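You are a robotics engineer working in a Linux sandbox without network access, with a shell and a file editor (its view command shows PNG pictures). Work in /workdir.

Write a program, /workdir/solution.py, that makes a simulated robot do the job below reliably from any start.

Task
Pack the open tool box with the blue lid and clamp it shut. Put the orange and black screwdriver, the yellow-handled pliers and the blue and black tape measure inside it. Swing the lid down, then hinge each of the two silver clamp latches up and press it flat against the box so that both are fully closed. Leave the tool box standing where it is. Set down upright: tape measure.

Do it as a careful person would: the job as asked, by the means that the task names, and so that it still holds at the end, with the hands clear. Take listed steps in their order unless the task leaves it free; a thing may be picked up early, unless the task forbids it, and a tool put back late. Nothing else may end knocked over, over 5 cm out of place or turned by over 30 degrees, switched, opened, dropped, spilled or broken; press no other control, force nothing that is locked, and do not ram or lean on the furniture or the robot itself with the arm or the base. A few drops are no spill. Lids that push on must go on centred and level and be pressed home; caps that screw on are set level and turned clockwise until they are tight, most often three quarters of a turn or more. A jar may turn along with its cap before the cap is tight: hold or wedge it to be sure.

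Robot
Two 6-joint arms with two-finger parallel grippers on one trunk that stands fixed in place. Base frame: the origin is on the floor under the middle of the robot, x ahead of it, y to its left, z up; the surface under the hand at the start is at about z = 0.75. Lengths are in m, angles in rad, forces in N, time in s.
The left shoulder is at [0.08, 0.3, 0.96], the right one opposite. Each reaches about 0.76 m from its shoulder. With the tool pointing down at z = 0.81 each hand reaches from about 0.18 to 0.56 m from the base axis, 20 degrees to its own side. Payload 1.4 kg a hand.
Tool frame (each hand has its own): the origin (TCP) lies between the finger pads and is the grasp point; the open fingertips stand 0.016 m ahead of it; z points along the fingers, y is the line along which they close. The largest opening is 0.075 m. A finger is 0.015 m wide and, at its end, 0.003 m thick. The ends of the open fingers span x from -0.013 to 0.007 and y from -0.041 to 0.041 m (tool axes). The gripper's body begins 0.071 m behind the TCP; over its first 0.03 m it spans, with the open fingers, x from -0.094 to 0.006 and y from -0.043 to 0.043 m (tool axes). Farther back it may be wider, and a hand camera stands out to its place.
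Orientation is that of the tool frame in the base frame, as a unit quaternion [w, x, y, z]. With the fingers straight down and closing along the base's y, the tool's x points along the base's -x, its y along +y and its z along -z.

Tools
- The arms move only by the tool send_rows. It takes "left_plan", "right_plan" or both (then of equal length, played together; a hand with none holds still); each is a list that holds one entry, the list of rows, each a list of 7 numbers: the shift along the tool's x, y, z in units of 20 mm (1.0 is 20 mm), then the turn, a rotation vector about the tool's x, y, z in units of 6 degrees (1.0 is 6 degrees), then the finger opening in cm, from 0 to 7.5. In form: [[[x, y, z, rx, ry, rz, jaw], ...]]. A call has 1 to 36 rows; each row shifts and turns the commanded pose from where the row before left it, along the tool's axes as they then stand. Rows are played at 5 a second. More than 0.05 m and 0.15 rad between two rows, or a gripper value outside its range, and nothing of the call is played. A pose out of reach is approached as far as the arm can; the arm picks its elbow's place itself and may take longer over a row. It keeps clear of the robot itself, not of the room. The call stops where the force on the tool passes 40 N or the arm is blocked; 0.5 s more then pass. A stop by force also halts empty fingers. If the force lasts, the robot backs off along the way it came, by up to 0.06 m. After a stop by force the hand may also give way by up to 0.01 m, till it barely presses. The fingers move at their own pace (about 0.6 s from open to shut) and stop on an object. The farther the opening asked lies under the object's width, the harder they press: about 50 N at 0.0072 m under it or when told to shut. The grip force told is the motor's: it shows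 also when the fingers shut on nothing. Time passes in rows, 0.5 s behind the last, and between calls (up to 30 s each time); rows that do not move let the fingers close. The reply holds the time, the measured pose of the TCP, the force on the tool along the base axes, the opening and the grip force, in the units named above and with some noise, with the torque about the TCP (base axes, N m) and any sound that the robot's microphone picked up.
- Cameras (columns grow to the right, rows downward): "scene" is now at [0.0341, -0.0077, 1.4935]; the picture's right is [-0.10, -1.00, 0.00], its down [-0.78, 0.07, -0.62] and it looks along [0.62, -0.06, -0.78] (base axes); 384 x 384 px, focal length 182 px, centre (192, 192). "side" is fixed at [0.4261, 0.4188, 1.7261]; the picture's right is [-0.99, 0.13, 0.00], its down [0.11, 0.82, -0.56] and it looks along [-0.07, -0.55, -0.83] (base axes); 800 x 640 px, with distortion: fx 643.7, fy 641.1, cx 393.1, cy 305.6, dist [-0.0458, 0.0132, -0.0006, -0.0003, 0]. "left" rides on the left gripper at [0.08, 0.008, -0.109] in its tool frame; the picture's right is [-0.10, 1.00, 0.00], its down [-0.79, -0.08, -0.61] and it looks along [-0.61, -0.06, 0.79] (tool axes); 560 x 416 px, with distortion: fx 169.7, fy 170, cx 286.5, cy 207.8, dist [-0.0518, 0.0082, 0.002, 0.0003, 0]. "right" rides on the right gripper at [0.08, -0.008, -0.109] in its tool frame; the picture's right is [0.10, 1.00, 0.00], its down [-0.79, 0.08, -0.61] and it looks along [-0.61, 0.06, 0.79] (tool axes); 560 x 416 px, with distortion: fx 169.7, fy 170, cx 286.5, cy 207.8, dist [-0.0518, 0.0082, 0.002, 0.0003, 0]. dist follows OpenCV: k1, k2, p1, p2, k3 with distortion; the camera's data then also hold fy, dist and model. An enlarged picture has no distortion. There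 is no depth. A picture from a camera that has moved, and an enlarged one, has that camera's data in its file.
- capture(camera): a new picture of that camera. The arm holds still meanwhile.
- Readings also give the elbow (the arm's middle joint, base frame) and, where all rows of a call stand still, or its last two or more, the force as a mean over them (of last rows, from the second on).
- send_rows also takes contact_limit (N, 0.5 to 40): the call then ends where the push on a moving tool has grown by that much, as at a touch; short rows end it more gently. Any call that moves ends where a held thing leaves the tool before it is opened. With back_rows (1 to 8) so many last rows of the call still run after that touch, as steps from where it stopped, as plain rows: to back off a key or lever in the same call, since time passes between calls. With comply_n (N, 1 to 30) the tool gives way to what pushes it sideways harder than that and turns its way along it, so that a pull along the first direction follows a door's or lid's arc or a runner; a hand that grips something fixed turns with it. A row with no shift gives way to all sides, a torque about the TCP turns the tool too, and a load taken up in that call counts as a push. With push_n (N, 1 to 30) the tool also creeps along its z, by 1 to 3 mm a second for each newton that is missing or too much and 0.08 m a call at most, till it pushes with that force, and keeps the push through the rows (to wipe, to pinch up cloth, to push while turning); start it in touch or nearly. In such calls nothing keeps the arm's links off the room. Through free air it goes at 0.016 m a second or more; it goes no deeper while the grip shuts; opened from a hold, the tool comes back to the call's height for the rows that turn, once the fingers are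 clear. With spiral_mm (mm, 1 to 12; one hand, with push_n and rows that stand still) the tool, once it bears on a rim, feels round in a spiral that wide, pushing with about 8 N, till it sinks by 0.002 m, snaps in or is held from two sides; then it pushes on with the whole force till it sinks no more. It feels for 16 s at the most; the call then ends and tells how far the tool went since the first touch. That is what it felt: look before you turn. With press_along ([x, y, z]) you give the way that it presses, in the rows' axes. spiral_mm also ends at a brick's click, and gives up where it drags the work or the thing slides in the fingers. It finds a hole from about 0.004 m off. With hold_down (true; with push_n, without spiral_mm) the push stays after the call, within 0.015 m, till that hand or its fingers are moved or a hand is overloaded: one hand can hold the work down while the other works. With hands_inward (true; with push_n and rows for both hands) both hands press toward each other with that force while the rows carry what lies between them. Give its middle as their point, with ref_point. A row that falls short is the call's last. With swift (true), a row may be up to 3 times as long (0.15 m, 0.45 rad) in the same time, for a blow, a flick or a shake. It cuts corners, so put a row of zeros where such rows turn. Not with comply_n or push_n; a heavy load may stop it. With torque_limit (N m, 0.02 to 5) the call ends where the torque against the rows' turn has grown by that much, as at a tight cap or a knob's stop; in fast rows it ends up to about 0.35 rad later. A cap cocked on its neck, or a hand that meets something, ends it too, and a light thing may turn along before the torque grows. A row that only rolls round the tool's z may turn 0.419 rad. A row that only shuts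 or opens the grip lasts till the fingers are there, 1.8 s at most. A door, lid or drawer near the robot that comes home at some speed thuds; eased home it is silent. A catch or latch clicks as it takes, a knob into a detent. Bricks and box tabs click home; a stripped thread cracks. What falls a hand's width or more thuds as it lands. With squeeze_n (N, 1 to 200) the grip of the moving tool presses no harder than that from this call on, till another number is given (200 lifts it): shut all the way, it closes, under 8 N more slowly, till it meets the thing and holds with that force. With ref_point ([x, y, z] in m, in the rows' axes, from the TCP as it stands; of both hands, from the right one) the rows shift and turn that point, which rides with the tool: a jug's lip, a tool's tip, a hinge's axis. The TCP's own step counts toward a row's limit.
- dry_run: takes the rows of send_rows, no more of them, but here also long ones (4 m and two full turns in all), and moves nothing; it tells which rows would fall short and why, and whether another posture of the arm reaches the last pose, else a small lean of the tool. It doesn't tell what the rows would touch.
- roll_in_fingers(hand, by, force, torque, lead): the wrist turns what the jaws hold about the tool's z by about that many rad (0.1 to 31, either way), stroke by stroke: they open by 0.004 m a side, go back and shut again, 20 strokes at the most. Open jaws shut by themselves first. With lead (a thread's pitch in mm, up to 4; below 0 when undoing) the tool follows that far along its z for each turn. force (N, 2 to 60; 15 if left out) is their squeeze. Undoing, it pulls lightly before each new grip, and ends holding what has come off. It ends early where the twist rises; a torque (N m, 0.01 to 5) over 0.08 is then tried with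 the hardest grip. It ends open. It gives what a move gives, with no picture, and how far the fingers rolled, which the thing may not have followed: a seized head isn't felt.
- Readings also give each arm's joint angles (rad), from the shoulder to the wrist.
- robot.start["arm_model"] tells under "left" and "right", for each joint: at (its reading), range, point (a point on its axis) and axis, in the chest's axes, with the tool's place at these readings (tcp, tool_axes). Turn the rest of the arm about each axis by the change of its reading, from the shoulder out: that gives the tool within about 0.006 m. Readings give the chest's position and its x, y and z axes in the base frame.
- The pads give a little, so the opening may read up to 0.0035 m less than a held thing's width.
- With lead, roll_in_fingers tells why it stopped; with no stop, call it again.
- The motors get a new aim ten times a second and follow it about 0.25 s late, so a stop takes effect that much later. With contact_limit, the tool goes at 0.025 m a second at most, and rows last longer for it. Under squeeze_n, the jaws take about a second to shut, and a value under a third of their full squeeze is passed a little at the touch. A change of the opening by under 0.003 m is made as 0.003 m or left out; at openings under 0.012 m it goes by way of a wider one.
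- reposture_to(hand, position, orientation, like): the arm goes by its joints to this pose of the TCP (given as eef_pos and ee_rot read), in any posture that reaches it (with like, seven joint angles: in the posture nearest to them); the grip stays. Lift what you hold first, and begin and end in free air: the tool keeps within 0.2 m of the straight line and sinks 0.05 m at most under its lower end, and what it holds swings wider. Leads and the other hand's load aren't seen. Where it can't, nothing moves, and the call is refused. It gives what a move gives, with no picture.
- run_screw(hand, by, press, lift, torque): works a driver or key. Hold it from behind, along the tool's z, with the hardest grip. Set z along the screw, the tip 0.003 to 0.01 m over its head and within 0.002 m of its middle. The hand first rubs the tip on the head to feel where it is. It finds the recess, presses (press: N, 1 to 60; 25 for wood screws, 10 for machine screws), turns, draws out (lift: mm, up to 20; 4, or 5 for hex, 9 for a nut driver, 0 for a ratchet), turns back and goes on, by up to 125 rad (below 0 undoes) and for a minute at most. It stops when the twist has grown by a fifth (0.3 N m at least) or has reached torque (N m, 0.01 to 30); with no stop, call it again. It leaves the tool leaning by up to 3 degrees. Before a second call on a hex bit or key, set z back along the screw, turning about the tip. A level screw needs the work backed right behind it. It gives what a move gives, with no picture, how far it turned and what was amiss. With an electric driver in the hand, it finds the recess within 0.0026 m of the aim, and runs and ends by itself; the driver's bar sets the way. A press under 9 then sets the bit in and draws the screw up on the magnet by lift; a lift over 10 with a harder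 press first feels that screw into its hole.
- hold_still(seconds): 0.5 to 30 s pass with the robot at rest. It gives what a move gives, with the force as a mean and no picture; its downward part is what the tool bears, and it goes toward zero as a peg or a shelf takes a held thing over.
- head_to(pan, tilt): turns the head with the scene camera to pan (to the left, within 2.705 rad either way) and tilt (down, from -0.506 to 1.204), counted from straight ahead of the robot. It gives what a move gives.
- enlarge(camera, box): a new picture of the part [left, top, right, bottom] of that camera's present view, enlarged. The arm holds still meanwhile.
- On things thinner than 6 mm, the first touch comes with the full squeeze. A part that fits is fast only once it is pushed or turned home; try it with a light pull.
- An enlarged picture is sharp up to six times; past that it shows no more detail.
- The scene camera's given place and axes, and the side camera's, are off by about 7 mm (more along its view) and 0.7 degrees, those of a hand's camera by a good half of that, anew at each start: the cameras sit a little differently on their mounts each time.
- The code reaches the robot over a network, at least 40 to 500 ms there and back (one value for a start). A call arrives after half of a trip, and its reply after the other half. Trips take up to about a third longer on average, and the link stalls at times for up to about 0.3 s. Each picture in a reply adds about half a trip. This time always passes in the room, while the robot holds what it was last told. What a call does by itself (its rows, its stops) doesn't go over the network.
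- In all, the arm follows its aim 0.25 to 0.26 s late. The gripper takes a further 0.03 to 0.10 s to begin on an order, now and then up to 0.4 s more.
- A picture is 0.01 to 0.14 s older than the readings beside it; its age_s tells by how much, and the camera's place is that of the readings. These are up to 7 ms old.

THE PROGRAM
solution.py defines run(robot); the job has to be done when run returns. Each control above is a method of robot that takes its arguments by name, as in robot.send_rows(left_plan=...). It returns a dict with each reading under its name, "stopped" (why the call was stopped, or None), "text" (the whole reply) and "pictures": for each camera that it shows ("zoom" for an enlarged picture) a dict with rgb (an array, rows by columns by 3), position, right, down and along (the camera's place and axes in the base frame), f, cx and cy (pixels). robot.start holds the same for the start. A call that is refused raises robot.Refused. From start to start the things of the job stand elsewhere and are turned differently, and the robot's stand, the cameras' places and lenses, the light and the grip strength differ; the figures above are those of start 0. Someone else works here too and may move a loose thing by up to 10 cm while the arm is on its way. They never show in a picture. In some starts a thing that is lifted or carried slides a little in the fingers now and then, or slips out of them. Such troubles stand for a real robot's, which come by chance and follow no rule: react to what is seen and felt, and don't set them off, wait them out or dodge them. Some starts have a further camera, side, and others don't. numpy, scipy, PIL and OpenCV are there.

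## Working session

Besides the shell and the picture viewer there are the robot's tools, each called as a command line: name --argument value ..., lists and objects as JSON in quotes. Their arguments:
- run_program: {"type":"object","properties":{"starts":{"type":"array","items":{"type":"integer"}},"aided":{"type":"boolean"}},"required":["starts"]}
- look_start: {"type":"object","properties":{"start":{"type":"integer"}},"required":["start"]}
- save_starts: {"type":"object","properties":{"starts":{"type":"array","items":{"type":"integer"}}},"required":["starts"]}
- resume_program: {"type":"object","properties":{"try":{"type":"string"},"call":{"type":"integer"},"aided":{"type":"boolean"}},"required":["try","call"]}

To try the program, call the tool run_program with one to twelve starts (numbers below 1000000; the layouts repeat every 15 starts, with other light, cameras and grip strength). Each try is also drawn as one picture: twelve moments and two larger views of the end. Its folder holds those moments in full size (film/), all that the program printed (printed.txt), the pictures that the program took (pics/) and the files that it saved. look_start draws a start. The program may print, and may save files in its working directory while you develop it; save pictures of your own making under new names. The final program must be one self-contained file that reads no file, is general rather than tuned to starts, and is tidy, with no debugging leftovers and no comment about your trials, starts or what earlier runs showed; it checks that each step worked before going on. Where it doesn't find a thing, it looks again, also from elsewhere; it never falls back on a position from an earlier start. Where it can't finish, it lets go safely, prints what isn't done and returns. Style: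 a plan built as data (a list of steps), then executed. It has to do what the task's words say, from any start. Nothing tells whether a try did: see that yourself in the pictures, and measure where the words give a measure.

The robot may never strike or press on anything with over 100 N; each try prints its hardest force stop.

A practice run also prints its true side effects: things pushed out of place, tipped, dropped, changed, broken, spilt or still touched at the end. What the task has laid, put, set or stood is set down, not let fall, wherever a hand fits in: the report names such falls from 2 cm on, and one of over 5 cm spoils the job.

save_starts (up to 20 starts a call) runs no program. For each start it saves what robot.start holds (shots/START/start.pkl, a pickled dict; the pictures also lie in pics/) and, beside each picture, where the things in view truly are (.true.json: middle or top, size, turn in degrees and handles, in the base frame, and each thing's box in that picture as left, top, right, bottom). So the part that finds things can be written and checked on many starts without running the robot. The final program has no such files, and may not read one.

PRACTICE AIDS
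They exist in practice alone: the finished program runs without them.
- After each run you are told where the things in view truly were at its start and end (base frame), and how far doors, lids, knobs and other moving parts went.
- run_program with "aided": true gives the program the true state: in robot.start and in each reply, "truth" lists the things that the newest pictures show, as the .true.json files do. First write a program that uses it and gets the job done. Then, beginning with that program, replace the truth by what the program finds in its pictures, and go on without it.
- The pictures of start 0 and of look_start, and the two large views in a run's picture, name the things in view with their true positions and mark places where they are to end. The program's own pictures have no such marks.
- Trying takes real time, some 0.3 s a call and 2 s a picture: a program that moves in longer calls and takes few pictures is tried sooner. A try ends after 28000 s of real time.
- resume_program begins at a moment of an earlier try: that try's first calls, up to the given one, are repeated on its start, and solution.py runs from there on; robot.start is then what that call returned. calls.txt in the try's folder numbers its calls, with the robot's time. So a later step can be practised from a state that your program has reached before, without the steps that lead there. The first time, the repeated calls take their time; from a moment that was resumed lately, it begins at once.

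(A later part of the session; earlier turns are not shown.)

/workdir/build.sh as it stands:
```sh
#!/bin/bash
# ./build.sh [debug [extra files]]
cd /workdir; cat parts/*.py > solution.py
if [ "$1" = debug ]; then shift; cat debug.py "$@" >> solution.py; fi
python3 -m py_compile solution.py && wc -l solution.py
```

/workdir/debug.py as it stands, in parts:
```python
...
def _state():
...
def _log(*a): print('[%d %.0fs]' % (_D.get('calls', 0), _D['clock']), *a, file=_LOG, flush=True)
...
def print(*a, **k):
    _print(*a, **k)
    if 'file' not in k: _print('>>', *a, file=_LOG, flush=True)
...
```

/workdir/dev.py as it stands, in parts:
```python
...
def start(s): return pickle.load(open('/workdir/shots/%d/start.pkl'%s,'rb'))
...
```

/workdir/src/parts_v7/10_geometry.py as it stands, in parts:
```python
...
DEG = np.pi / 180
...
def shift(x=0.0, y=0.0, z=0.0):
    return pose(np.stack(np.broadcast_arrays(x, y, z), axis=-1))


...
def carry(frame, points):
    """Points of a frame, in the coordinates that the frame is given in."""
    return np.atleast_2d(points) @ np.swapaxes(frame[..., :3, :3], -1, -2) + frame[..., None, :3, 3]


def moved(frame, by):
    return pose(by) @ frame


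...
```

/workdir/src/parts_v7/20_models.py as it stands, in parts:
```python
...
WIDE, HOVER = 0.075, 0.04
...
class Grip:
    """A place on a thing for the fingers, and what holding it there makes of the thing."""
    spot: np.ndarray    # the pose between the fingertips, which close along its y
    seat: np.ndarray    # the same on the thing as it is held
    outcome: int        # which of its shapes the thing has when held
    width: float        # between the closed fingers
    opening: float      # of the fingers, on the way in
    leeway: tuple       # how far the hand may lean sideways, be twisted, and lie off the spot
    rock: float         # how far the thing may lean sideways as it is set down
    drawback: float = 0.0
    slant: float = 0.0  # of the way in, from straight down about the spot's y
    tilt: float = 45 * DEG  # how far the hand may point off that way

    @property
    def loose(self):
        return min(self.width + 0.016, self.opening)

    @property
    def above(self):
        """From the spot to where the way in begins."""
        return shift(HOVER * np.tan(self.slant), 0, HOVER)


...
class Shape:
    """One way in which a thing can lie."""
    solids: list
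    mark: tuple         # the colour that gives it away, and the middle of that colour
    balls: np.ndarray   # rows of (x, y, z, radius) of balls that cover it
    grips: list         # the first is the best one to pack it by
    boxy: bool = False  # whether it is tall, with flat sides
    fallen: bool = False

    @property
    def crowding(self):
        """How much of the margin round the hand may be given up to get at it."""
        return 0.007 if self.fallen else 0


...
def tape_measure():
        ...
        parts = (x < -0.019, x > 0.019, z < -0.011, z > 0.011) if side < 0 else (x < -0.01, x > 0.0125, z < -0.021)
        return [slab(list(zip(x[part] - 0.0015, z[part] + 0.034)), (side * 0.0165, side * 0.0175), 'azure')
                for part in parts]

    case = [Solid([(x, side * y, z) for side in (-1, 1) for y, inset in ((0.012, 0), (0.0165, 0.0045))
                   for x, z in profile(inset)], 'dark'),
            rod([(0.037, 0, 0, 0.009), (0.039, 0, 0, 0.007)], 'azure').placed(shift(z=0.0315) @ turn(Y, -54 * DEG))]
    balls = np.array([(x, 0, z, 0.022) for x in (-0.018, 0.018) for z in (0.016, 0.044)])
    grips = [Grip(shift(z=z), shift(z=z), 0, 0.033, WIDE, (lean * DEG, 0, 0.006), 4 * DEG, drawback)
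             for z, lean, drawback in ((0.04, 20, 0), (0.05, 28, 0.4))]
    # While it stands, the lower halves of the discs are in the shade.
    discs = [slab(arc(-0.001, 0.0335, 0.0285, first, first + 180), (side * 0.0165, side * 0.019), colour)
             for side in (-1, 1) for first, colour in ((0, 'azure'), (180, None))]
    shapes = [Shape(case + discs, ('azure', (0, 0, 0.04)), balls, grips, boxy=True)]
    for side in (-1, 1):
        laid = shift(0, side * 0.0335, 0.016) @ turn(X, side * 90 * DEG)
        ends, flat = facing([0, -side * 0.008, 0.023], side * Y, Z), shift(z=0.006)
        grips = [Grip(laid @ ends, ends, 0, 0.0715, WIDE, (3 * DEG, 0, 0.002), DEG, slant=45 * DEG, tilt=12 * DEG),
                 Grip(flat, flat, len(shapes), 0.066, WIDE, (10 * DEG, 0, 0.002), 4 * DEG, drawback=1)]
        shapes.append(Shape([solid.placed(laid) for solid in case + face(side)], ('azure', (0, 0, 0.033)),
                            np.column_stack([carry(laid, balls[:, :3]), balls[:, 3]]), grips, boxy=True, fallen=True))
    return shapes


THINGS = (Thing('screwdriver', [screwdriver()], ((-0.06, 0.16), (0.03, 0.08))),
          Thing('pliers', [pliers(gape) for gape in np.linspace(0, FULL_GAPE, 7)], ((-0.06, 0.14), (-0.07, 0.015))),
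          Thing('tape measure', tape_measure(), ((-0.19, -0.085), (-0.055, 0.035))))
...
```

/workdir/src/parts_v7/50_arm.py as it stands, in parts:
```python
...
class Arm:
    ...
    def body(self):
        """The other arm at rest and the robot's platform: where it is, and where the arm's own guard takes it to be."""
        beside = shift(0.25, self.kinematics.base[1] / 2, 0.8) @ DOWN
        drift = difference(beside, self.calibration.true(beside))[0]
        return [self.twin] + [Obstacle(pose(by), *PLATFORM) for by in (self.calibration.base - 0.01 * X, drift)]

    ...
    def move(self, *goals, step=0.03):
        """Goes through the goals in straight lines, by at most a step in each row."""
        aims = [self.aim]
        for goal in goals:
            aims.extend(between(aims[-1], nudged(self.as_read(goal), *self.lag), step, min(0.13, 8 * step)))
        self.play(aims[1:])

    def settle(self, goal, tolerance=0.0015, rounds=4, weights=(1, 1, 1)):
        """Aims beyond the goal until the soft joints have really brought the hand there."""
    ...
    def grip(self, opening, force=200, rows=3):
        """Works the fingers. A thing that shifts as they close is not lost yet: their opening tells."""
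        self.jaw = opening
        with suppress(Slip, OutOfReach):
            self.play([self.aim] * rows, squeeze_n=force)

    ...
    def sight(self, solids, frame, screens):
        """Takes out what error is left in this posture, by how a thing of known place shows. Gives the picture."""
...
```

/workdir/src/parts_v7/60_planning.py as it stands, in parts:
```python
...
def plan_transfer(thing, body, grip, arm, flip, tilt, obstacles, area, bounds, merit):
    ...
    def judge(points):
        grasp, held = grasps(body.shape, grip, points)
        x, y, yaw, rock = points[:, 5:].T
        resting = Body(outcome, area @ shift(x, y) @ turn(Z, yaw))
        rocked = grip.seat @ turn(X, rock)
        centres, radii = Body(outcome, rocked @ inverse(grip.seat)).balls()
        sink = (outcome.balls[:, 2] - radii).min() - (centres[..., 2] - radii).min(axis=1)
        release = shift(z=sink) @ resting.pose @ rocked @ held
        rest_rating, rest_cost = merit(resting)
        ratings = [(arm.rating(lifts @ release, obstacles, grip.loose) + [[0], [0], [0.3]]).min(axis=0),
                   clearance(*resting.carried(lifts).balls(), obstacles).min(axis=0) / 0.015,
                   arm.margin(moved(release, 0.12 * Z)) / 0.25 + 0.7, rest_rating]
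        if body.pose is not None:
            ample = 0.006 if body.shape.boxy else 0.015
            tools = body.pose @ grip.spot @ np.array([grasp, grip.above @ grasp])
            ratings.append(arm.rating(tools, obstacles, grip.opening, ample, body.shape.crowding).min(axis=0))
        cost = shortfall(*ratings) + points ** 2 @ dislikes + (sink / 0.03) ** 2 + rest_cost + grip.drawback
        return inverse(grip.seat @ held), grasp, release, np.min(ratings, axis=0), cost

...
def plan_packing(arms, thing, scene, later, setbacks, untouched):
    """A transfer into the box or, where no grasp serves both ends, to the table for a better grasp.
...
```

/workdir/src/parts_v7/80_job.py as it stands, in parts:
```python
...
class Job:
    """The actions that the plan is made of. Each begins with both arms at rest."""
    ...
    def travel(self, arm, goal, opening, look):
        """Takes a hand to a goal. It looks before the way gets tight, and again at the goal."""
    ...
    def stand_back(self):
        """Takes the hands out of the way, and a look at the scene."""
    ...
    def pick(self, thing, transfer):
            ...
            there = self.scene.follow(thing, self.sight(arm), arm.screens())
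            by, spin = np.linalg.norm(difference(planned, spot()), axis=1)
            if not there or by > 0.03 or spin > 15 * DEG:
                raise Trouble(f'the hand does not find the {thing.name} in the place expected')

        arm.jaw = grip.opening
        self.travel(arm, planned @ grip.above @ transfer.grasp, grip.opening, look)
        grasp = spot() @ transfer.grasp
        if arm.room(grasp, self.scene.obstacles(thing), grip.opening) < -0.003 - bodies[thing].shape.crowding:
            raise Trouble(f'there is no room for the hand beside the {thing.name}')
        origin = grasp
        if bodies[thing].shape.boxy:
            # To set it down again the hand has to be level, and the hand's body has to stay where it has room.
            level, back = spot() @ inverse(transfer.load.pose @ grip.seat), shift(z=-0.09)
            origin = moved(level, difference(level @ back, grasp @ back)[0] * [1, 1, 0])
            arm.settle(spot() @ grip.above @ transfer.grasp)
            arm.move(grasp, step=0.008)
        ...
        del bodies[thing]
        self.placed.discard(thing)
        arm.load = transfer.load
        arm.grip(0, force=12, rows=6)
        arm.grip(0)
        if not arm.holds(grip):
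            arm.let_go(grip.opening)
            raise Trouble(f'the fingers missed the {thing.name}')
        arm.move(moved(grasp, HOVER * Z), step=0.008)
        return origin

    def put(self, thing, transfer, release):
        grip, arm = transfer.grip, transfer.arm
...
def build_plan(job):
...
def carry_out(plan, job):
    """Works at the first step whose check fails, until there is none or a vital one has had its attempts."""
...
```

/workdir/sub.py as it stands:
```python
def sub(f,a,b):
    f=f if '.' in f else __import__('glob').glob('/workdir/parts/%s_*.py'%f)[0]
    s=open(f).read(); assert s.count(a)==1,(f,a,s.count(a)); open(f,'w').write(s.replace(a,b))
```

```bash
cd /workdir && cat > e2.py <<'EOF'
from sub import sub
sub('20', """    drawback: float = 0.0
    slant:""", """    drawback: float = 0.0
    crowding: float = 0.0  # how much of the margin round the hand may be given up to get there
    slant:""")
sub('20', """    fallen: bool = False

    @property
    def crowding(self):
        \"\"\"How much of the margin round the hand may be given up to get at it.\"\"\"
        return 0.007 if self.fallen else 0
""", """    fallen: bool = False
""")
sub('20', """    grips = [Grip(shift(z=z), shift(z=z), 0, 0.033, WIDE, (lean * DEG, 0, 0.006), 4 * DEG, drawback)
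             for z, lean, drawback in ((0.04, 20, 0), (0.05, 28, 0.4))]
""", """    # The second grip wedges a fingertip in behind it, where it stands hard by a wall.
    grips = [Grip(shift(z=0.04), shift(z=0.04), 0, 0.033, WIDE, (lean * DEG, 0, 0.006), 4 * DEG, drawback, crowding)
             for lean, drawback, crowding in ((20, 0, 0), (23, 0.9, 0.006))]
""")
sub('20', """        grips = [Grip(laid @ ends, ends, 0, 0.0715, WIDE, (3 * DEG, 0, 0.002), DEG, slant=45 * DEG, tilt=12 * DEG),
                 Grip(flat, flat, len(shapes), 0.066, WIDE, (10 * DEG, 0, 0.002), 4 * DEG, drawback=1)]
""", """        grips = [Grip(laid @ ends, ends, 0, 0.0715, WIDE, (3 * DEG, 0, 0.002), DEG,
                      crowding=0.007, slant=45 * DEG, tilt=12 * DEG),
                 Grip(flat, flat, len(shapes), 0.066, WIDE, (10 * DEG, 0, 0.002), 4 * DEG, drawback=1, crowding=0.007)]
""")
sub('60', "ample, body.shape.crowding)", "ample, grip.crowding)")
sub('80', "< -0.003 - bodies[thing].shape.crowding:", "< -0.003 - grip.crowding:")
sub('80', """        arm.move(moved(grasp, HOVER * Z), step=0.008)
        return origin
""", """        arm.move(moved(grasp, HOVER * Z), step=0.008)
        arm.settle(moved(grasp, HOVER * Z), tolerance=0.006, rounds=2)
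        return origin
""")
EOF
python3 e2.py && grep -n crowding parts/*.py | cut -c1-150
cat > fault3.py <<'EOF'


# ======================= fault injection (development only) =======================
_TAPE = THINGS[2]
def _run(robot):
    rs = np.random.default_rng(int(abs(robot.start['left_ee_rot'][0] + robot.start['right_eef_pos'][0]) * 1e5))
    job = Job(robot); plan = build_plan(job); carry_out(plan[:3], job); sc = job.scene
    T = plan_packing(job.arms, _TAPE, sc, [], [], True); arm = T.arm
    G = sc.bodies[_TAPE].pose @ T.grip.spot @ T.grasp; gap = rs.choice([-0.002, 0.001, 0.003])
    def at(u, z): return moved(G, carry(sc.box, [u, 0, z])[0] - (G @ shift(z=.016))[:3, 3])
    arm.jaw = 0.0; job.travel(arm, at(-.275, .09), 0.0, lambda: job.sight(arm))
    arm.move(at(-.275, .012), step=.01); arm.settle(at(-.275, .012)); arm.move(at(-.236 - gap, .012), step=.003); arm.settle(at(-.236 - gap, .012))
    arm.move(at(-.275, .02), at(-.275, .09), step=.01); job.stand_back(); _log('TOPPLED', gap, _state()); was = _state()
    steps = [s for s in build_plan(job) if 'tape' in s.title]
    for s in steps: s.attempts = min(s.attempts, 4)
    carry_out(steps, job)
    print('RESULT', was.split('|')[0], was.split('|')[-1], '->', _state().split('|')[0], _state().split('|')[-1], [(s.attempts, s.done()) for s in steps])
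EOF
./build.sh debug fault3.py
```

```text
parts/20_models.py:53:    crowding: float = 0.0  # how much of the margin round the hand may be given up to get there
parts/20_models.py:157:    grips = [Grip(shift(z=0.04), shift(z=0.04), 0, 0.033, WIDE, (lean * DEG, 0, 0.006), 4 * DEG, drawback, crowding)
parts/20_models.py:158:             for lean, drawback, crowding in ((20, 0, 0), (23, 0.9, 0.006))]
parts/20_models.py:167:                      crowding=0.007, slant=45 * DEG, tilt=12 * DEG),
parts/20_models.py:168:                 Grip(flat, flat, len(shapes), 0.066, WIDE, (10 * DEG, 0, 0.002), 4 * DEG, drawback=1, crowding=0.007)]
parts/50_arm.py:116:    def rating(self, tool, obstacles, opening, ample=0.015, crowding=0):
parts/50_arm.py:120:        rating[near] = np.minimum(rating[near], (self.room(tool[near], obstacles, opening) + crowding) / ample)
parts/60_planning.py:173:            ratings.append(arm.rating(tools, obstacles, grip.opening, ample, grip.crowding).min(axis=0))
parts/80_job.py:139:        if arm.room(grasp, self.scene.obstacles(thing), grip.opening) < -0.003 - grip.crowding:
1845 solution.py
```

run_program --starts '[0,1,3,6]' --aided true

```text
start 0: the program ran to its end; ended at 250 s after 97 calls; force stops 0; side effects: none; picture: runs/037_start0/film.png
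truly, at the start (base frame, m): cross screwdriver middle [0.247, -0.177, 0.765], turned -135.0 degrees; tool box top [0.552, -0.198, 0.754], turned -45.0 degrees; pliers middle [0.524, 0.111, 0.758], turned -135.0 degrees; tape measure middle [0.389, -0.035, 0.783], turned -135.0 degrees; tool box lid middle [0.671, -0.078, 0.965], turned to 105.0 degrees (shut 0.0, open 105.0); left tool box latch middle [0.377, -0.214, 0.832], turned to 90.0 degrees (shut 0.0, open 90.0); right tool box latch middle [0.535, -0.373, 0.832], turned to 90.0 degrees (shut 0.0, open 90.0); tool box middle [0.548, -0.201, 0.811], turned -45.0 degrees; test lamp switch middle [0.428, -0.585, 0.779], turned to 7.0 degrees (shut -7.0, open 7.0); violet test lamp middle [0.46, -0.582, 0.792], turned 97.0 degrees; violet test lamp cord middle [0.18, -0.65, 0.756]
truly, at the end (base frame, m): cross screwdriver middle [0.247, -0.177, 0.765], turned -135.0 degrees; tool box top [0.552, -0.199, 0.754], turned -45.0 degrees; pliers middle [0.524, 0.111, 0.758], turned -135.0 degrees; tape measure middle [0.452, -0.101, 0.787], turned 123.0 degrees; tool box lid middle [0.671, -0.079, 0.965], turned to 105.0 degrees (shut 0.0, open 105.0); left tool box latch middle [0.377, -0.215, 0.832], turned to 90.0 degrees (shut 0.0, open 90.0); right tool box latch middle [0.536, -0.373, 0.832], turned to 90.0 degrees (shut 0.0, open 90.0); test lamp switch middle [0.428, -0.585, 0.779], turned to 7.0 degrees (shut -7.0, open 7.0); violet test lamp middle [0.46, -0.582, 0.792], turned 97.0 degrees; tool box middle [0.549, -0.202, 0.811], turned -45.0 degrees; tracker power switch middle [0.35, -0.704, 0.8], turned to -7.0 degrees (shut -7.0, open 7.0); violet test lamp cord middle [0.18, -0.65, 0.756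]; log key middle [0.315, -0.739, 0.798], slid to -0.0 (shut 0.0, open 0.005); calibration key middle [0.279, -0.774, 0.798], slid to -0.0 (shut 0.0, open 0.005)
truly, parts that move: tool box lid turns from 0 (shut) to 105 (open) degrees: 105 at the start, 105 to 105 on the way, 105 at the end; left tool box latch turns from 0 (shut) to 90 (open) degrees: 90 at the start, 90 to 90 on the way, 90 at the end; right tool box latch turns from 0 (shut) to 90 (open) degrees: 90 at the start, 90 to 90 on the way, 90 at the end; test lamp switch turns from -7 (shut) to 7 (open) degrees: 7 at the start, 7 to 7 on the way, 7 at the end; tracker power switch turns from -7 (shut) to 7 (open) degrees: -7 at the start, -7 to -7 on the way, -7 at the end; log key slides from 0 (shut) to 5 (open) mm: -0 at the start, -0 to -0 on the way, -0 at the end; calibration key slides from 0 (shut) to 5 (open) mm: -0 at the start, -0 to -0 on the way, -0 at the end; record key slides from 0 (shut) to 5 (open) mm: -0 at the start, -0 to -0 on the way, -0 at the end
RESULT box [ 0.552 -0.198] -45   tape [-220    1   33] y-88 t1 -> box [ 0.552 -0.198] -45   tape [-139   -2   37] y168 t1 [(3, True), (4, True)]

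start 1: the program ran to its end; ended at 266 s after 105 calls; force stops 0; side effects: none; picture: runs/037_start1/film.png
truly, at the start (base frame, m): cross screwdriver middle [0.283, -0.071, 0.765], turned -135.0 degrees; tool box top [0.587, -0.092, 0.754], turned -45.0 degrees; pliers middle [0.56, 0.217, 0.758], turned -135.0 degrees; tape measure middle [0.424, 0.071, 0.783], turned -135.0 degrees; tool box lid middle [0.706, 0.028, 0.965], turned to 105.0 degrees (shut 0.0, open 105.0); left tool box latch middle [0.412, -0.108, 0.832], turned to 90.0 degrees (shut 0.0, open 90.0); right tool box latch middle [0.571, -0.267, 0.832], turned to 90.0 degrees (shut 0.0, open 90.0); test lamp switch middle [0.464, -0.479, 0.779], turned to 7.0 degrees (shut -7.0, open 7.0); violet test lamp middle [0.495, -0.475, 0.792], turned 97.0 degrees; tool box middle [0.584, -0.095, 0.811], turned -45.0 degrees; tracker power switch middle [0.386, -0.598, 0.8], turned to -7.0 degrees (shut -7.0, open 7.0); violet test lamp cord middle [0.216, -0.544, 0.756]; log key middle [0.35, -0.633, 0.798], slid to -0.0 (shut 0.0, open 0.005); calibration key middle [0.315, -0.668, 0.798], slid to -0.0 (shut 0.0, open 0.005); record key middle [0.279, -0.704, 0.798], slid to -0.0 (shut 0.0, open 0.005)
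truly, at the end (base frame, m): cross screwdriver middle [0.283, -0.071, 0.765], turned -135.0 degrees; tool box top [0.592, -0.096, 0.754], turned -45.0 degrees; pliers middle [0.56, 0.217, 0.758], turned -135.0 degrees; tape measure middle [0.488, -0.026, 0.787], turned -133.0 degrees; tool box lid middle [0.711, 0.024, 0.965], turned to 105.0 degrees (shut 0.0, open 105.0); left tool box latch middle [0.418, -0.114, 0.832], turned to 90.0 degrees (shut 0.0, open 90.0); right tool box latch middle [0.577, -0.271, 0.832], turned to 90.0 degrees (shut 0.0, open 90.0); test lamp switch middle [0.464, -0.479, 0.779], turned to 7.0 degrees (shut -7.0, open 7.0); violet test lamp middle [0.495, -0.475, 0.792], turned 97.0 degrees; tracker power switch middle [0.386, -0.598, 0.8], turned to -7.0 degrees (shut -7.0, open 7.0); log key middle [0.35, -0.633, 0.798], slid to -0.0 (shut 0.0, open 0.005); violet test lamp cord middle [0.216, -0.544, 0.756]; calibration key middle [0.315, -0.668, 0.798], slid to -0.0 (shut 0.0, open 0.005); record key middle [0.279, -0.704, 0.798], slid to -0.0 (shut 0.0, open 0.005); tool box middle [0.589, -0.1, 0.811], turned -45.0 degrees; blue marker box middle [0.598, -0.697, 0.784], turned -147.0 degrees
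truly, parts that move: tool box lid turns from 0 (shut) to 105 (open) degrees: 105 at the start, 105 to 105 on the way, 105 at the end; left tool box latch turns from 0 (shut) to 90 (open) degrees: 90 at the start, 90 to 90 on the way, 90 at the end; right tool box latch turns from 0 (shut) to 90 (open) degrees: 90 at the start, 90 to 90 on the way, 90 at the end; test lamp switch turns from -7 (shut) to 7 (open) degrees: 7 at the start, 7 to 7 on the way, 7 at the end; tracker power switch turns from -7 (shut) to 7 (open) degrees: -7 at the start, -7 to -7 on the way, -7 at the end; log key slides from 0 (shut) to 5 (open) mm: -0 at the start, -0 to -0 on the way, -0 at the end; calibration key slides from 0 (shut) to 5 (open) mm: -0 at the start, -0 to -0 on the way, -0 at the end; record key slides from 0 (shut) to 5 (open) mm: -0 at the start, -0 to -0 on the way, -0 at the end
RESULT box [ 0.587 -0.092] -45   tape [-216    0   33] y-90 t1 -> box [ 0.592 -0.097] -45   tape [-124  -23   37] y-88 t1 [(3, True), (4, True)]

start 3: the program ran to its end; ended at 246 s after 94 calls; force stops 0; side effects: none; picture: runs/037_start3/film.png
truly, at the start (base frame, m): cross screwdriver middle [0.318, -0.035, 0.765], turned -135.0 degrees; tool box top [0.622, -0.057, 0.754], turned -45.0 degrees; pliers middle [0.595, 0.252, 0.758], turned -135.0 degrees; tape measure middle [0.459, 0.107, 0.783], turned -135.0 degrees; tool box lid middle [0.742, 0.063, 0.965], turned to 105.0 degrees (shut 0.0, open 105.0); left tool box latch middle [0.448, -0.073, 0.832], turned to 90.0 degrees (shut 0.0, open 90.0); right tool box latch middle [0.606, -0.231, 0.832], turned to 90.0 degrees (shut 0.0, open 90.0); test lamp switch middle [0.499, -0.444, 0.779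], turned to 7.0 degrees (shut -7.0, open 7.0); violet test lamp middle [0.531, -0.44, 0.792], turned 97.0 degrees; tracker power switch middle [0.421, -0.562, 0.8], turned to -7.0 degrees (shut -7.0, open 7.0); violet test lamp cord middle [0.251, -0.509, 0.756]; log key middle [0.385, -0.598, 0.798], slid to -0.0 (shut 0.0, open 0.005); tool box middle [0.619, -0.06, 0.811], turned -45.0 degrees; blue marker box middle [0.633, -0.661, 0.784], turned -147.0 degrees
truly, at the end (base frame, m): cross screwdriver middle [0.318, -0.035, 0.765], turned -135.0 degrees; tool box top [0.634, -0.066, 0.754], turned -44.0 degrees; pliers middle [0.595, 0.252, 0.758], turned -135.0 degrees; tape measure middle [0.527, 0.023, 0.787], turned 137.0 degrees; tool box lid middle [0.752, 0.054, 0.965], turned to 105.0 degrees (shut 0.0, open 105.0); left tool box latch middle [0.459, -0.085, 0.832], turned to 90.0 degrees (shut 0.0, open 90.0); right tool box latch middle [0.619, -0.241, 0.832], turned to 90.0 degrees (shut 0.0, open 90.0); test lamp switch middle [0.499, -0.444, 0.779], turned to 7.0 degrees (shut -7.0, open 7.0); tracker power switch middle [0.421, -0.562, 0.8], turned to -7.0 degrees (shut -7.0, open 7.0); violet test lamp cord middle [0.251, -0.509, 0.756]; violet test lamp middle [0.531, -0.44, 0.792], turned 97.0 degrees; log key middle [0.385, -0.598, 0.798], slid to -0.0 (shut 0.0, open 0.005); calibration key middle [0.35, -0.633, 0.798], slid to -0.0 (shut 0.0, open 0.005); record key middle [0.315, -0.668, 0.798], slid to -0.0 (shut 0.0, open 0.005); violet test lamp plug middle [0.056, -0.636, 0.825], turned 135.0 degrees; marker tracker cord middle [0.195, -0.697, 0.762]
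truly, parts that move: tool box lid turns from 0 (shut) to 105 (open) degrees: 105 at the start, 105 to 105 on the way, 105 at the end; left tool box latch turns from 0 (shut) to 90 (open) degrees: 90 at the start, 90 to 90 on the way, 90 at the end; right tool box latch turns from 0 (shut) to 90 (open) degrees: 90 at the start, 90 to 90 on the way, 90 at the end; test lamp switch turns from -7 (shut) to 7 (open) degrees: 7 at the start, 7 to 7 on the way, 7 at the end; tracker power switch turns from -7 (shut) to 7 (open) degrees: -7 at the start, -7 to -7 on the way, -7 at the end; log key slides from 0 (shut) to 5 (open) mm: -0 at the start, -0 to -0 on the way, -0 at the end; calibration key slides from 0 (shut) to 5 (open) mm: -0 at the start, -0 to -0 on the way, -0 at the end; record key slides from 0 (shut) to 5 (open) mm: -0 at the start, -0 to -0 on the way, -0 at the end
RESULT box [ 0.622 -0.056] -45   tape [-218    1   33] y-89 t1 -> box [ 0.633 -0.066] -45   tape [-138  -12   37] y-178 t1 [(3, True), (4, True)]

start 6: the program ran to its end; ended at 282 s after 98 calls; force stops 0; side effects: none; picture: runs/037_start6/film.png
truly, at the start (base frame, m): cross screwdriver middle [0.212, -0.141, 0.765], turned -135.0 degrees; tool box top [0.516, -0.163, 0.754], turned -45.0 degrees; pliers middle [0.489, 0.146, 0.758], turned -135.0 degrees; tape measure middle [0.353, 0.001, 0.783], turned -135.0 degrees; tool box lid middle [0.636, -0.043, 0.965], turned to 105.0 degrees (shut 0.0, open 105.0); left tool box latch middle [0.341, -0.179, 0.832], turned to 90.0 degrees (shut 0.0, open 90.0); right tool box latch middle [0.5, -0.337, 0.832], turned to 90.0 degrees (shut 0.0, open 90.0); tool box middle [0.513, -0.166, 0.811], turned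 -45.0 degrees; violet test lamp middle [0.425, -0.546, 0.792], turned 97.0 degrees; test lamp switch middle [0.393, -0.55, 0.779], turned to 7.0 degrees (shut -7.0, open 7.0); tracker power switch middle [0.315, -0.668, 0.8], turned to -7.0 degrees (shut -7.0, open 7.0); violet test lamp cord middle [0.145, -0.615, 0.756]; log key middle [0.279, -0.704, 0.798], slid to -0.0 (shut 0.0, open 0.005)
truly, at the end (base frame, m): cross screwdriver middle [0.212, -0.141, 0.765], turned -135.0 degrees; tool box top [0.516, -0.163, 0.754], turned -45.0 degrees; pliers middle [0.489, 0.146, 0.758], turned -135.0 degrees; tape measure middle [0.417, -0.073, 0.787], turned 138.0 degrees; tool box lid middle [0.636, -0.043, 0.965], turned to 105.0 degrees (shut 0.0, open 105.0); left tool box latch middle [0.342, -0.179, 0.832], turned to 90.0 degrees (shut 0.0, open 90.0); right tool box latch middle [0.5, -0.337, 0.832], turned to 90.0 degrees (shut 0.0, open 90.0); test lamp switch middle [0.393, -0.55, 0.779], turned to 7.0 degrees (shut -7.0, open 7.0); violet test lamp middle [0.425, -0.546, 0.792], turned 97.0 degrees; tracker power switch middle [0.315, -0.668, 0.8], turned to -7.0 degrees (shut -7.0, open 7.0); tool box middle [0.513, -0.166, 0.811], turned -45.0 degrees; log key middle [0.279, -0.704, 0.798], slid to -0.0 (shut 0.0, open 0.005); violet test lamp cord middle [0.145, -0.615, 0.756]; calibration key middle [0.244, -0.739, 0.798], slid to -0.0 (shut 0.0, open 0.005)
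truly, parts that move: tool box lid turns from 0 (shut) to 105 (open) degrees: 105 at the start, 105 to 105 on the way, 105 at the end; left tool box latch turns from 0 (shut) to 90 (open) degrees: 90 at the start, 90 to 90 on the way, 90 at the end; right tool box latch turns from 0 (shut) to 90 (open) degrees: 90 at the start, 90 to 90 on the way, 90 at the end; test lamp switch turns from -7 (shut) to 7 (open) degrees: 7 at the start, 7 to 7 on the way, 7 at the end; tracker power switch turns from -7 (shut) to 7 (open) degrees: -7 at the start, -7 to -7 on the way, -7 at the end; log key slides from 0 (shut) to 5 (open) mm: -0 at the start, -0 to -0 on the way, -0 at the end; calibration key slides from 0 (shut) to 5 (open) mm: -0 at the start, -0 to -0 on the way, -0 at the end
RESULT box [ 0.516 -0.163] -45   tape [-223    1   33] y-90 t1 -> box [ 0.516 -0.163] -45   tape [-134   -6   37] y-177 t1 [(3, True), (4, True)]
```

```bash
cd /workdir && for s in 0 1 3 6; do echo "== $s"; sed -n '/TOPPLED/,$p' runs/037_start$s/log.txt | grep -v "find .* True\|grip 0.075" | cut -c1-170 | head -16; done
```

```text
== 0
[61 182s] TOPPLED 0.001 box [ 0.552 -0.198] -45 | 105.0 | 90.0 | 90.0 | cros [-231 -201   15] y-90 t0 | plie [-238  199    8] y-90 t1 | tape [-220    1   33] y-88 t1
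[61 182s] ===== put the tape measure in the box
[61 182s] PLAN tape measure grip 1 right rating 1.08 z [ 0.05  0.39 -0.92] y [-0.   -0.92 -0.39] rest [-135   -3    4] y169
[63 203s] 025_sight.pkl right sup 0.81 n 90 err [ 2.4  0.1 -1.6] [-0.1 -0.1 -0.2] 
[63 203s]   follow True sup 0.66 n 112 0 [-221    0    4] y-88
[66 206s] 026_sight.pkl right sup 0.94 n 83 err [ 1.1  1.2 -2.3] [-0.2 -0.1 -0. ] 
[66 206s]   follow True sup 0.61 n 123 0 [-220    1    2] y-89
[75 218s]   grip 0 12 -> 0.0435
[76 220s]   grip 0 200 -> 0.0321
[79 222s] 027_sight.pkl right sup 0.91 n 78 err [ 1.2  2.3 -3.9] [-0.1 -0.2 -0.1] INHAND off [ 1. -1. -1.] tilt 20 vs 23 yaw -133 vs -134
[81 230s] 028_sight.pkl right sup 0.63 n 112 err [ 0.  -0.1 -3.3] [-0.1 -0.1 -0.2] INHAND off [  2.   1. -12.] tilt 7 vs 5 yaw 125 vs 125
[86 234s] 029_sight.pkl right sup 0.64 n 108 err [ 0.1  0.9 -3.8] [-0.1 -0.1 -0.1] INHAND off [  3.   1. -12.] tilt 2 vs 2 yaw 124 vs 124
[92 239s]   lowered mm [-0.5  0.4 12.7] deg [ 0.8  0.2 -0.1] aim-read [ 2.  0. -5.] F [-2.5 -1.9  2.4] fz [-1, 0, 0, 2, 5, 2]
[93 241s]   grip 0.049 200 -> 0.0488
[97 250s] 030_scene.pkl box [ 0.557 -0.185] -44.0 lid 105 latches 90.0 90.0 
      TRUE box [ 0.552 -0.198] -45 | 105.0 | 90.0 | 90.0 | cros [-231 -201   15] y-90 t0 | plie [-238  199    8] y-90 t1 | tape [-139   -2   37] y168 t1
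== 1
[60 175s] TOPPLED 0.003 box [ 0.587 -0.092] -45 | 105.0 | 90.0 | 90.0 | cros [-230 -200   15] y-90 t0 | plie [-238  200    8] y-90 t1 | tape [-216    0   33] y-90 t1
[60 175s] ===== put the tape measure in the box
[60 175s] PLAN tape measure grip 1 right rating 0.45 z [-0.26  0.38 -0.89] y [-0.   -0.92 -0.39] rest [-119  -35    4] y-88
[62 211s] 025_sight.pkl right sup 0.86 n 77 err [ 0.7  1.7 -0.2] [-0.1 -0.1  0.1] 
[62 211s]   follow True sup 0.66 n 101 0 [-218   -1    4] y-90
[66 215s] 026_sight.pkl right sup 0.83 n 69 err [ 0.1  2.3 -0.4] [-0.1 -0.   0.1] 
[66 215s]   follow True sup 0.86 n 93 0 [-217    0    3] y-91
[76 229s]   grip 0 12 -> 0.0323
[77 231s]   grip 0 200 -> 0.0320
[81 235s] 027_sight.pkl right sup 0.63 n 79 err [ 0.   0.2 -2.4] [-0.2  0.1  0. ] INHAND off [-10.  -5.   8.] tilt 22 vs 23 yaw -135 vs -135
[83 240s] 028_sight.pkl right sup 0.78 n 125 err [-3.4  3.7  0.4] [0.  0.  0.1] INHAND off [-9. -3.  7.] tilt 5 vs 4 yaw -133 vs -133
[89 246s] 029_sight.pkl right sup 0.74 n 99 err [-1.9  1.6 -0.2] [ 0.2 -0.1  0.2] INHAND off [-10.  -5.   6.] tilt 1 vs 1 yaw -133 vs -133
[100 256s]   lowered mm [-0.   1.2 -5.7] deg [ 0.1 -0.1 -0.2] aim-read [ 3.  2. -3.] F [1.  1.8 0.8] fz [-1, -2, 0, -1, -1, -1, 0, -1, 2, 3, 1]
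[101 257s]   grip 0.049 200 -> 0.0490
[105 266s] 030_scene.pkl box [ 0.591 -0.099] -45.1 lid 105 latches 90.0 90.0 
      TRUE box [ 0.592 -0.097] -45 | 105.0 | 90.0 | 90.0 | cros [-238 -199   15] y-90 t0 | plie [-243  201    8] y-90 t1 | tape [-124  -23   37] y-88 t1
== 3
[59 180s] TOPPLED 0.003 box [ 0.622 -0.056] -45 | 105.0 | 90.0 | 90.0 | cros [-230 -200   15] y-90 t0 | plie [-237  199    8] y-90 t1 | tape [-218    1   33] y-89 t1
[59 180s] ===== put the tape measure in the box
[59 180s] PLAN tape measure grip 1 left rating 0.76 z [-0.4   0.36 -0.84] y [-0.   -0.92 -0.39] rest [-126  -21    4] y-178
[61 200s] 025_sight.pkl left sup 0.79 n 62 err [-1.5 -0.  -0.9] [ 0.1 -0.2 -0.1] 
[61 200s]   follow True sup 0.68 n 128 0 [-222   -1    1] y-89
[65 203s] 026_sight.pkl left sup 0.79 n 72 err [-2.8  0.7 -1.3] [ 0.1 -0.1  0. ] 
[65 203s]   follow True sup 0.65 n 130 0 [-221   -1   -1] y-90
[73 215s]   grip 0 12 -> 0.0414
[74 216s]   grip 0 200 -> 0.0338
[77 219s] 027_sight.pkl left sup 0.60 n 84 err [-0.3 -0.4 -3.1] [ 0.1  0.1 -0.1] INHAND off [  0. -16.  -4.] tilt 14 vs 22 yaw -135 vs -135
[79 226s] 028_sight.pkl left sup 0.23 n 108 err [0. 0. 0.] [0. 0. 0.] INHAND off [ 16.  -7. -12.] tilt 7 vs 3 yaw 140 vs 140
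[84 230s] 029_sight.pkl left sup 0.23 n 110 err [0. 0. 0.] [0. 0. 0.] INHAND off [ 16.  -6. -12.] tilt 8 vs 0 yaw 137 vs 137
[89 235s]   lowered mm [ 2.9 -1.8 13.3] deg [-0.4 -0.9 -0.2] aim-read [ 3. -2. -2.] F [-4.3  3.1 -0.1] fz [0, 0, 2, 2, 0]
[90 236s]   grip 0.049 200 -> 0.0490
[94 246s] 030_scene.pkl box [ 0.632 -0.071] -43.3 lid 105 latches 90.0 90.0 
      TRUE box [ 0.633 -0.066] -45 | 105.0 | 90.0 | 90.0 | cros [-246 -200   15] y-90 t0 | plie [-250  199    8] y-90 t1 | tape [-138  -12   37] y-178 t1
== 6
[62 206s] TOPPLED 0.003 box [ 0.516 -0.163] -45 | 105.0 | 90.0 | 90.0 | cros [-231 -199   15] y-90 t0 | plie [-238  200    8] y-90 t1 | tape [-223    1   33] y-90 t1
[62 206s] ===== put the tape measure in the box
[62 206s] PLAN tape measure grip 1 right rating 1.38 z [-0.    0.38 -0.93] y [-0.   -0.93 -0.38] rest [-134  -10    4] y-176
[64 229s] 025_sight.pkl right sup 0.86 n 85 err [ 0.3 -1.9 -0. ] [-0.1 -0.2 -0.2] 
[64 229s]   follow True sup 0.68 n 120 0 [-224    0    3] y-90
[68 233s] 026_sight.pkl right sup 0.99 n 71 err [-1.3 -0.3 -0.5] [-0.1 -0.2  0. ] 
[68 233s]   follow True sup 0.63 n 130 0 [-223    1    1] y-90
[75 246s]   grip 0 12 -> 0.0416
[76 247s]   grip 0 200 -> 0.0324
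[79 250s] 027_sight.pkl right sup 0.89 n 79 err [-0.7 -0.3 -2. ] [-0.1 -0.2 -0.1] INHAND off [-1. -1. -9.] tilt 20 vs 22 yaw -135 vs -135
[81 258s] 028_sight.pkl right sup 0.59 n 99 err [-0.6 -0.3 -1.9] [-0.2 -0.1 -0.1] INHAND off [-0. -2. -6.] tilt 6 vs 4 yaw 142 vs 142
[84 260s] 029_sight.pkl right sup 0.64 n 105 err [ 0.3 -1.7 -2. ] [-0.2 -0.1 -0.1] INHAND off [-0. -2. -6.] tilt 3 vs 0 yaw 139 vs 138
[93 270s]   lowered mm [-0.7 -0.1  6.5] deg [0.2 0.  0.2] aim-read [ 0.  3. -7.] F [-3.2 -2.4  1.3] fz [-1, -2, -2, -1, -2, -1, 2, 5, 1]
[94 272s]   grip 0.049 200 -> 0.0489
[98 281s] 030_scene.pkl box [ 0.525 -0.157] -44.4 lid 105 latches 90.0 90.0 
      TRUE box [ 0.516 -0.163] -45 | 105.0 | 90.0 | 90.0 | cros [-231 -199   15] y-90 t0 | plie [-238  200    8] y-90 t1 | tape [-134   -6   37] y-177 t1
```

```bash
cd /workdir && ./build.sh debug && cp -r parts src/parts_v8
```

```text
1828 solution.py
```

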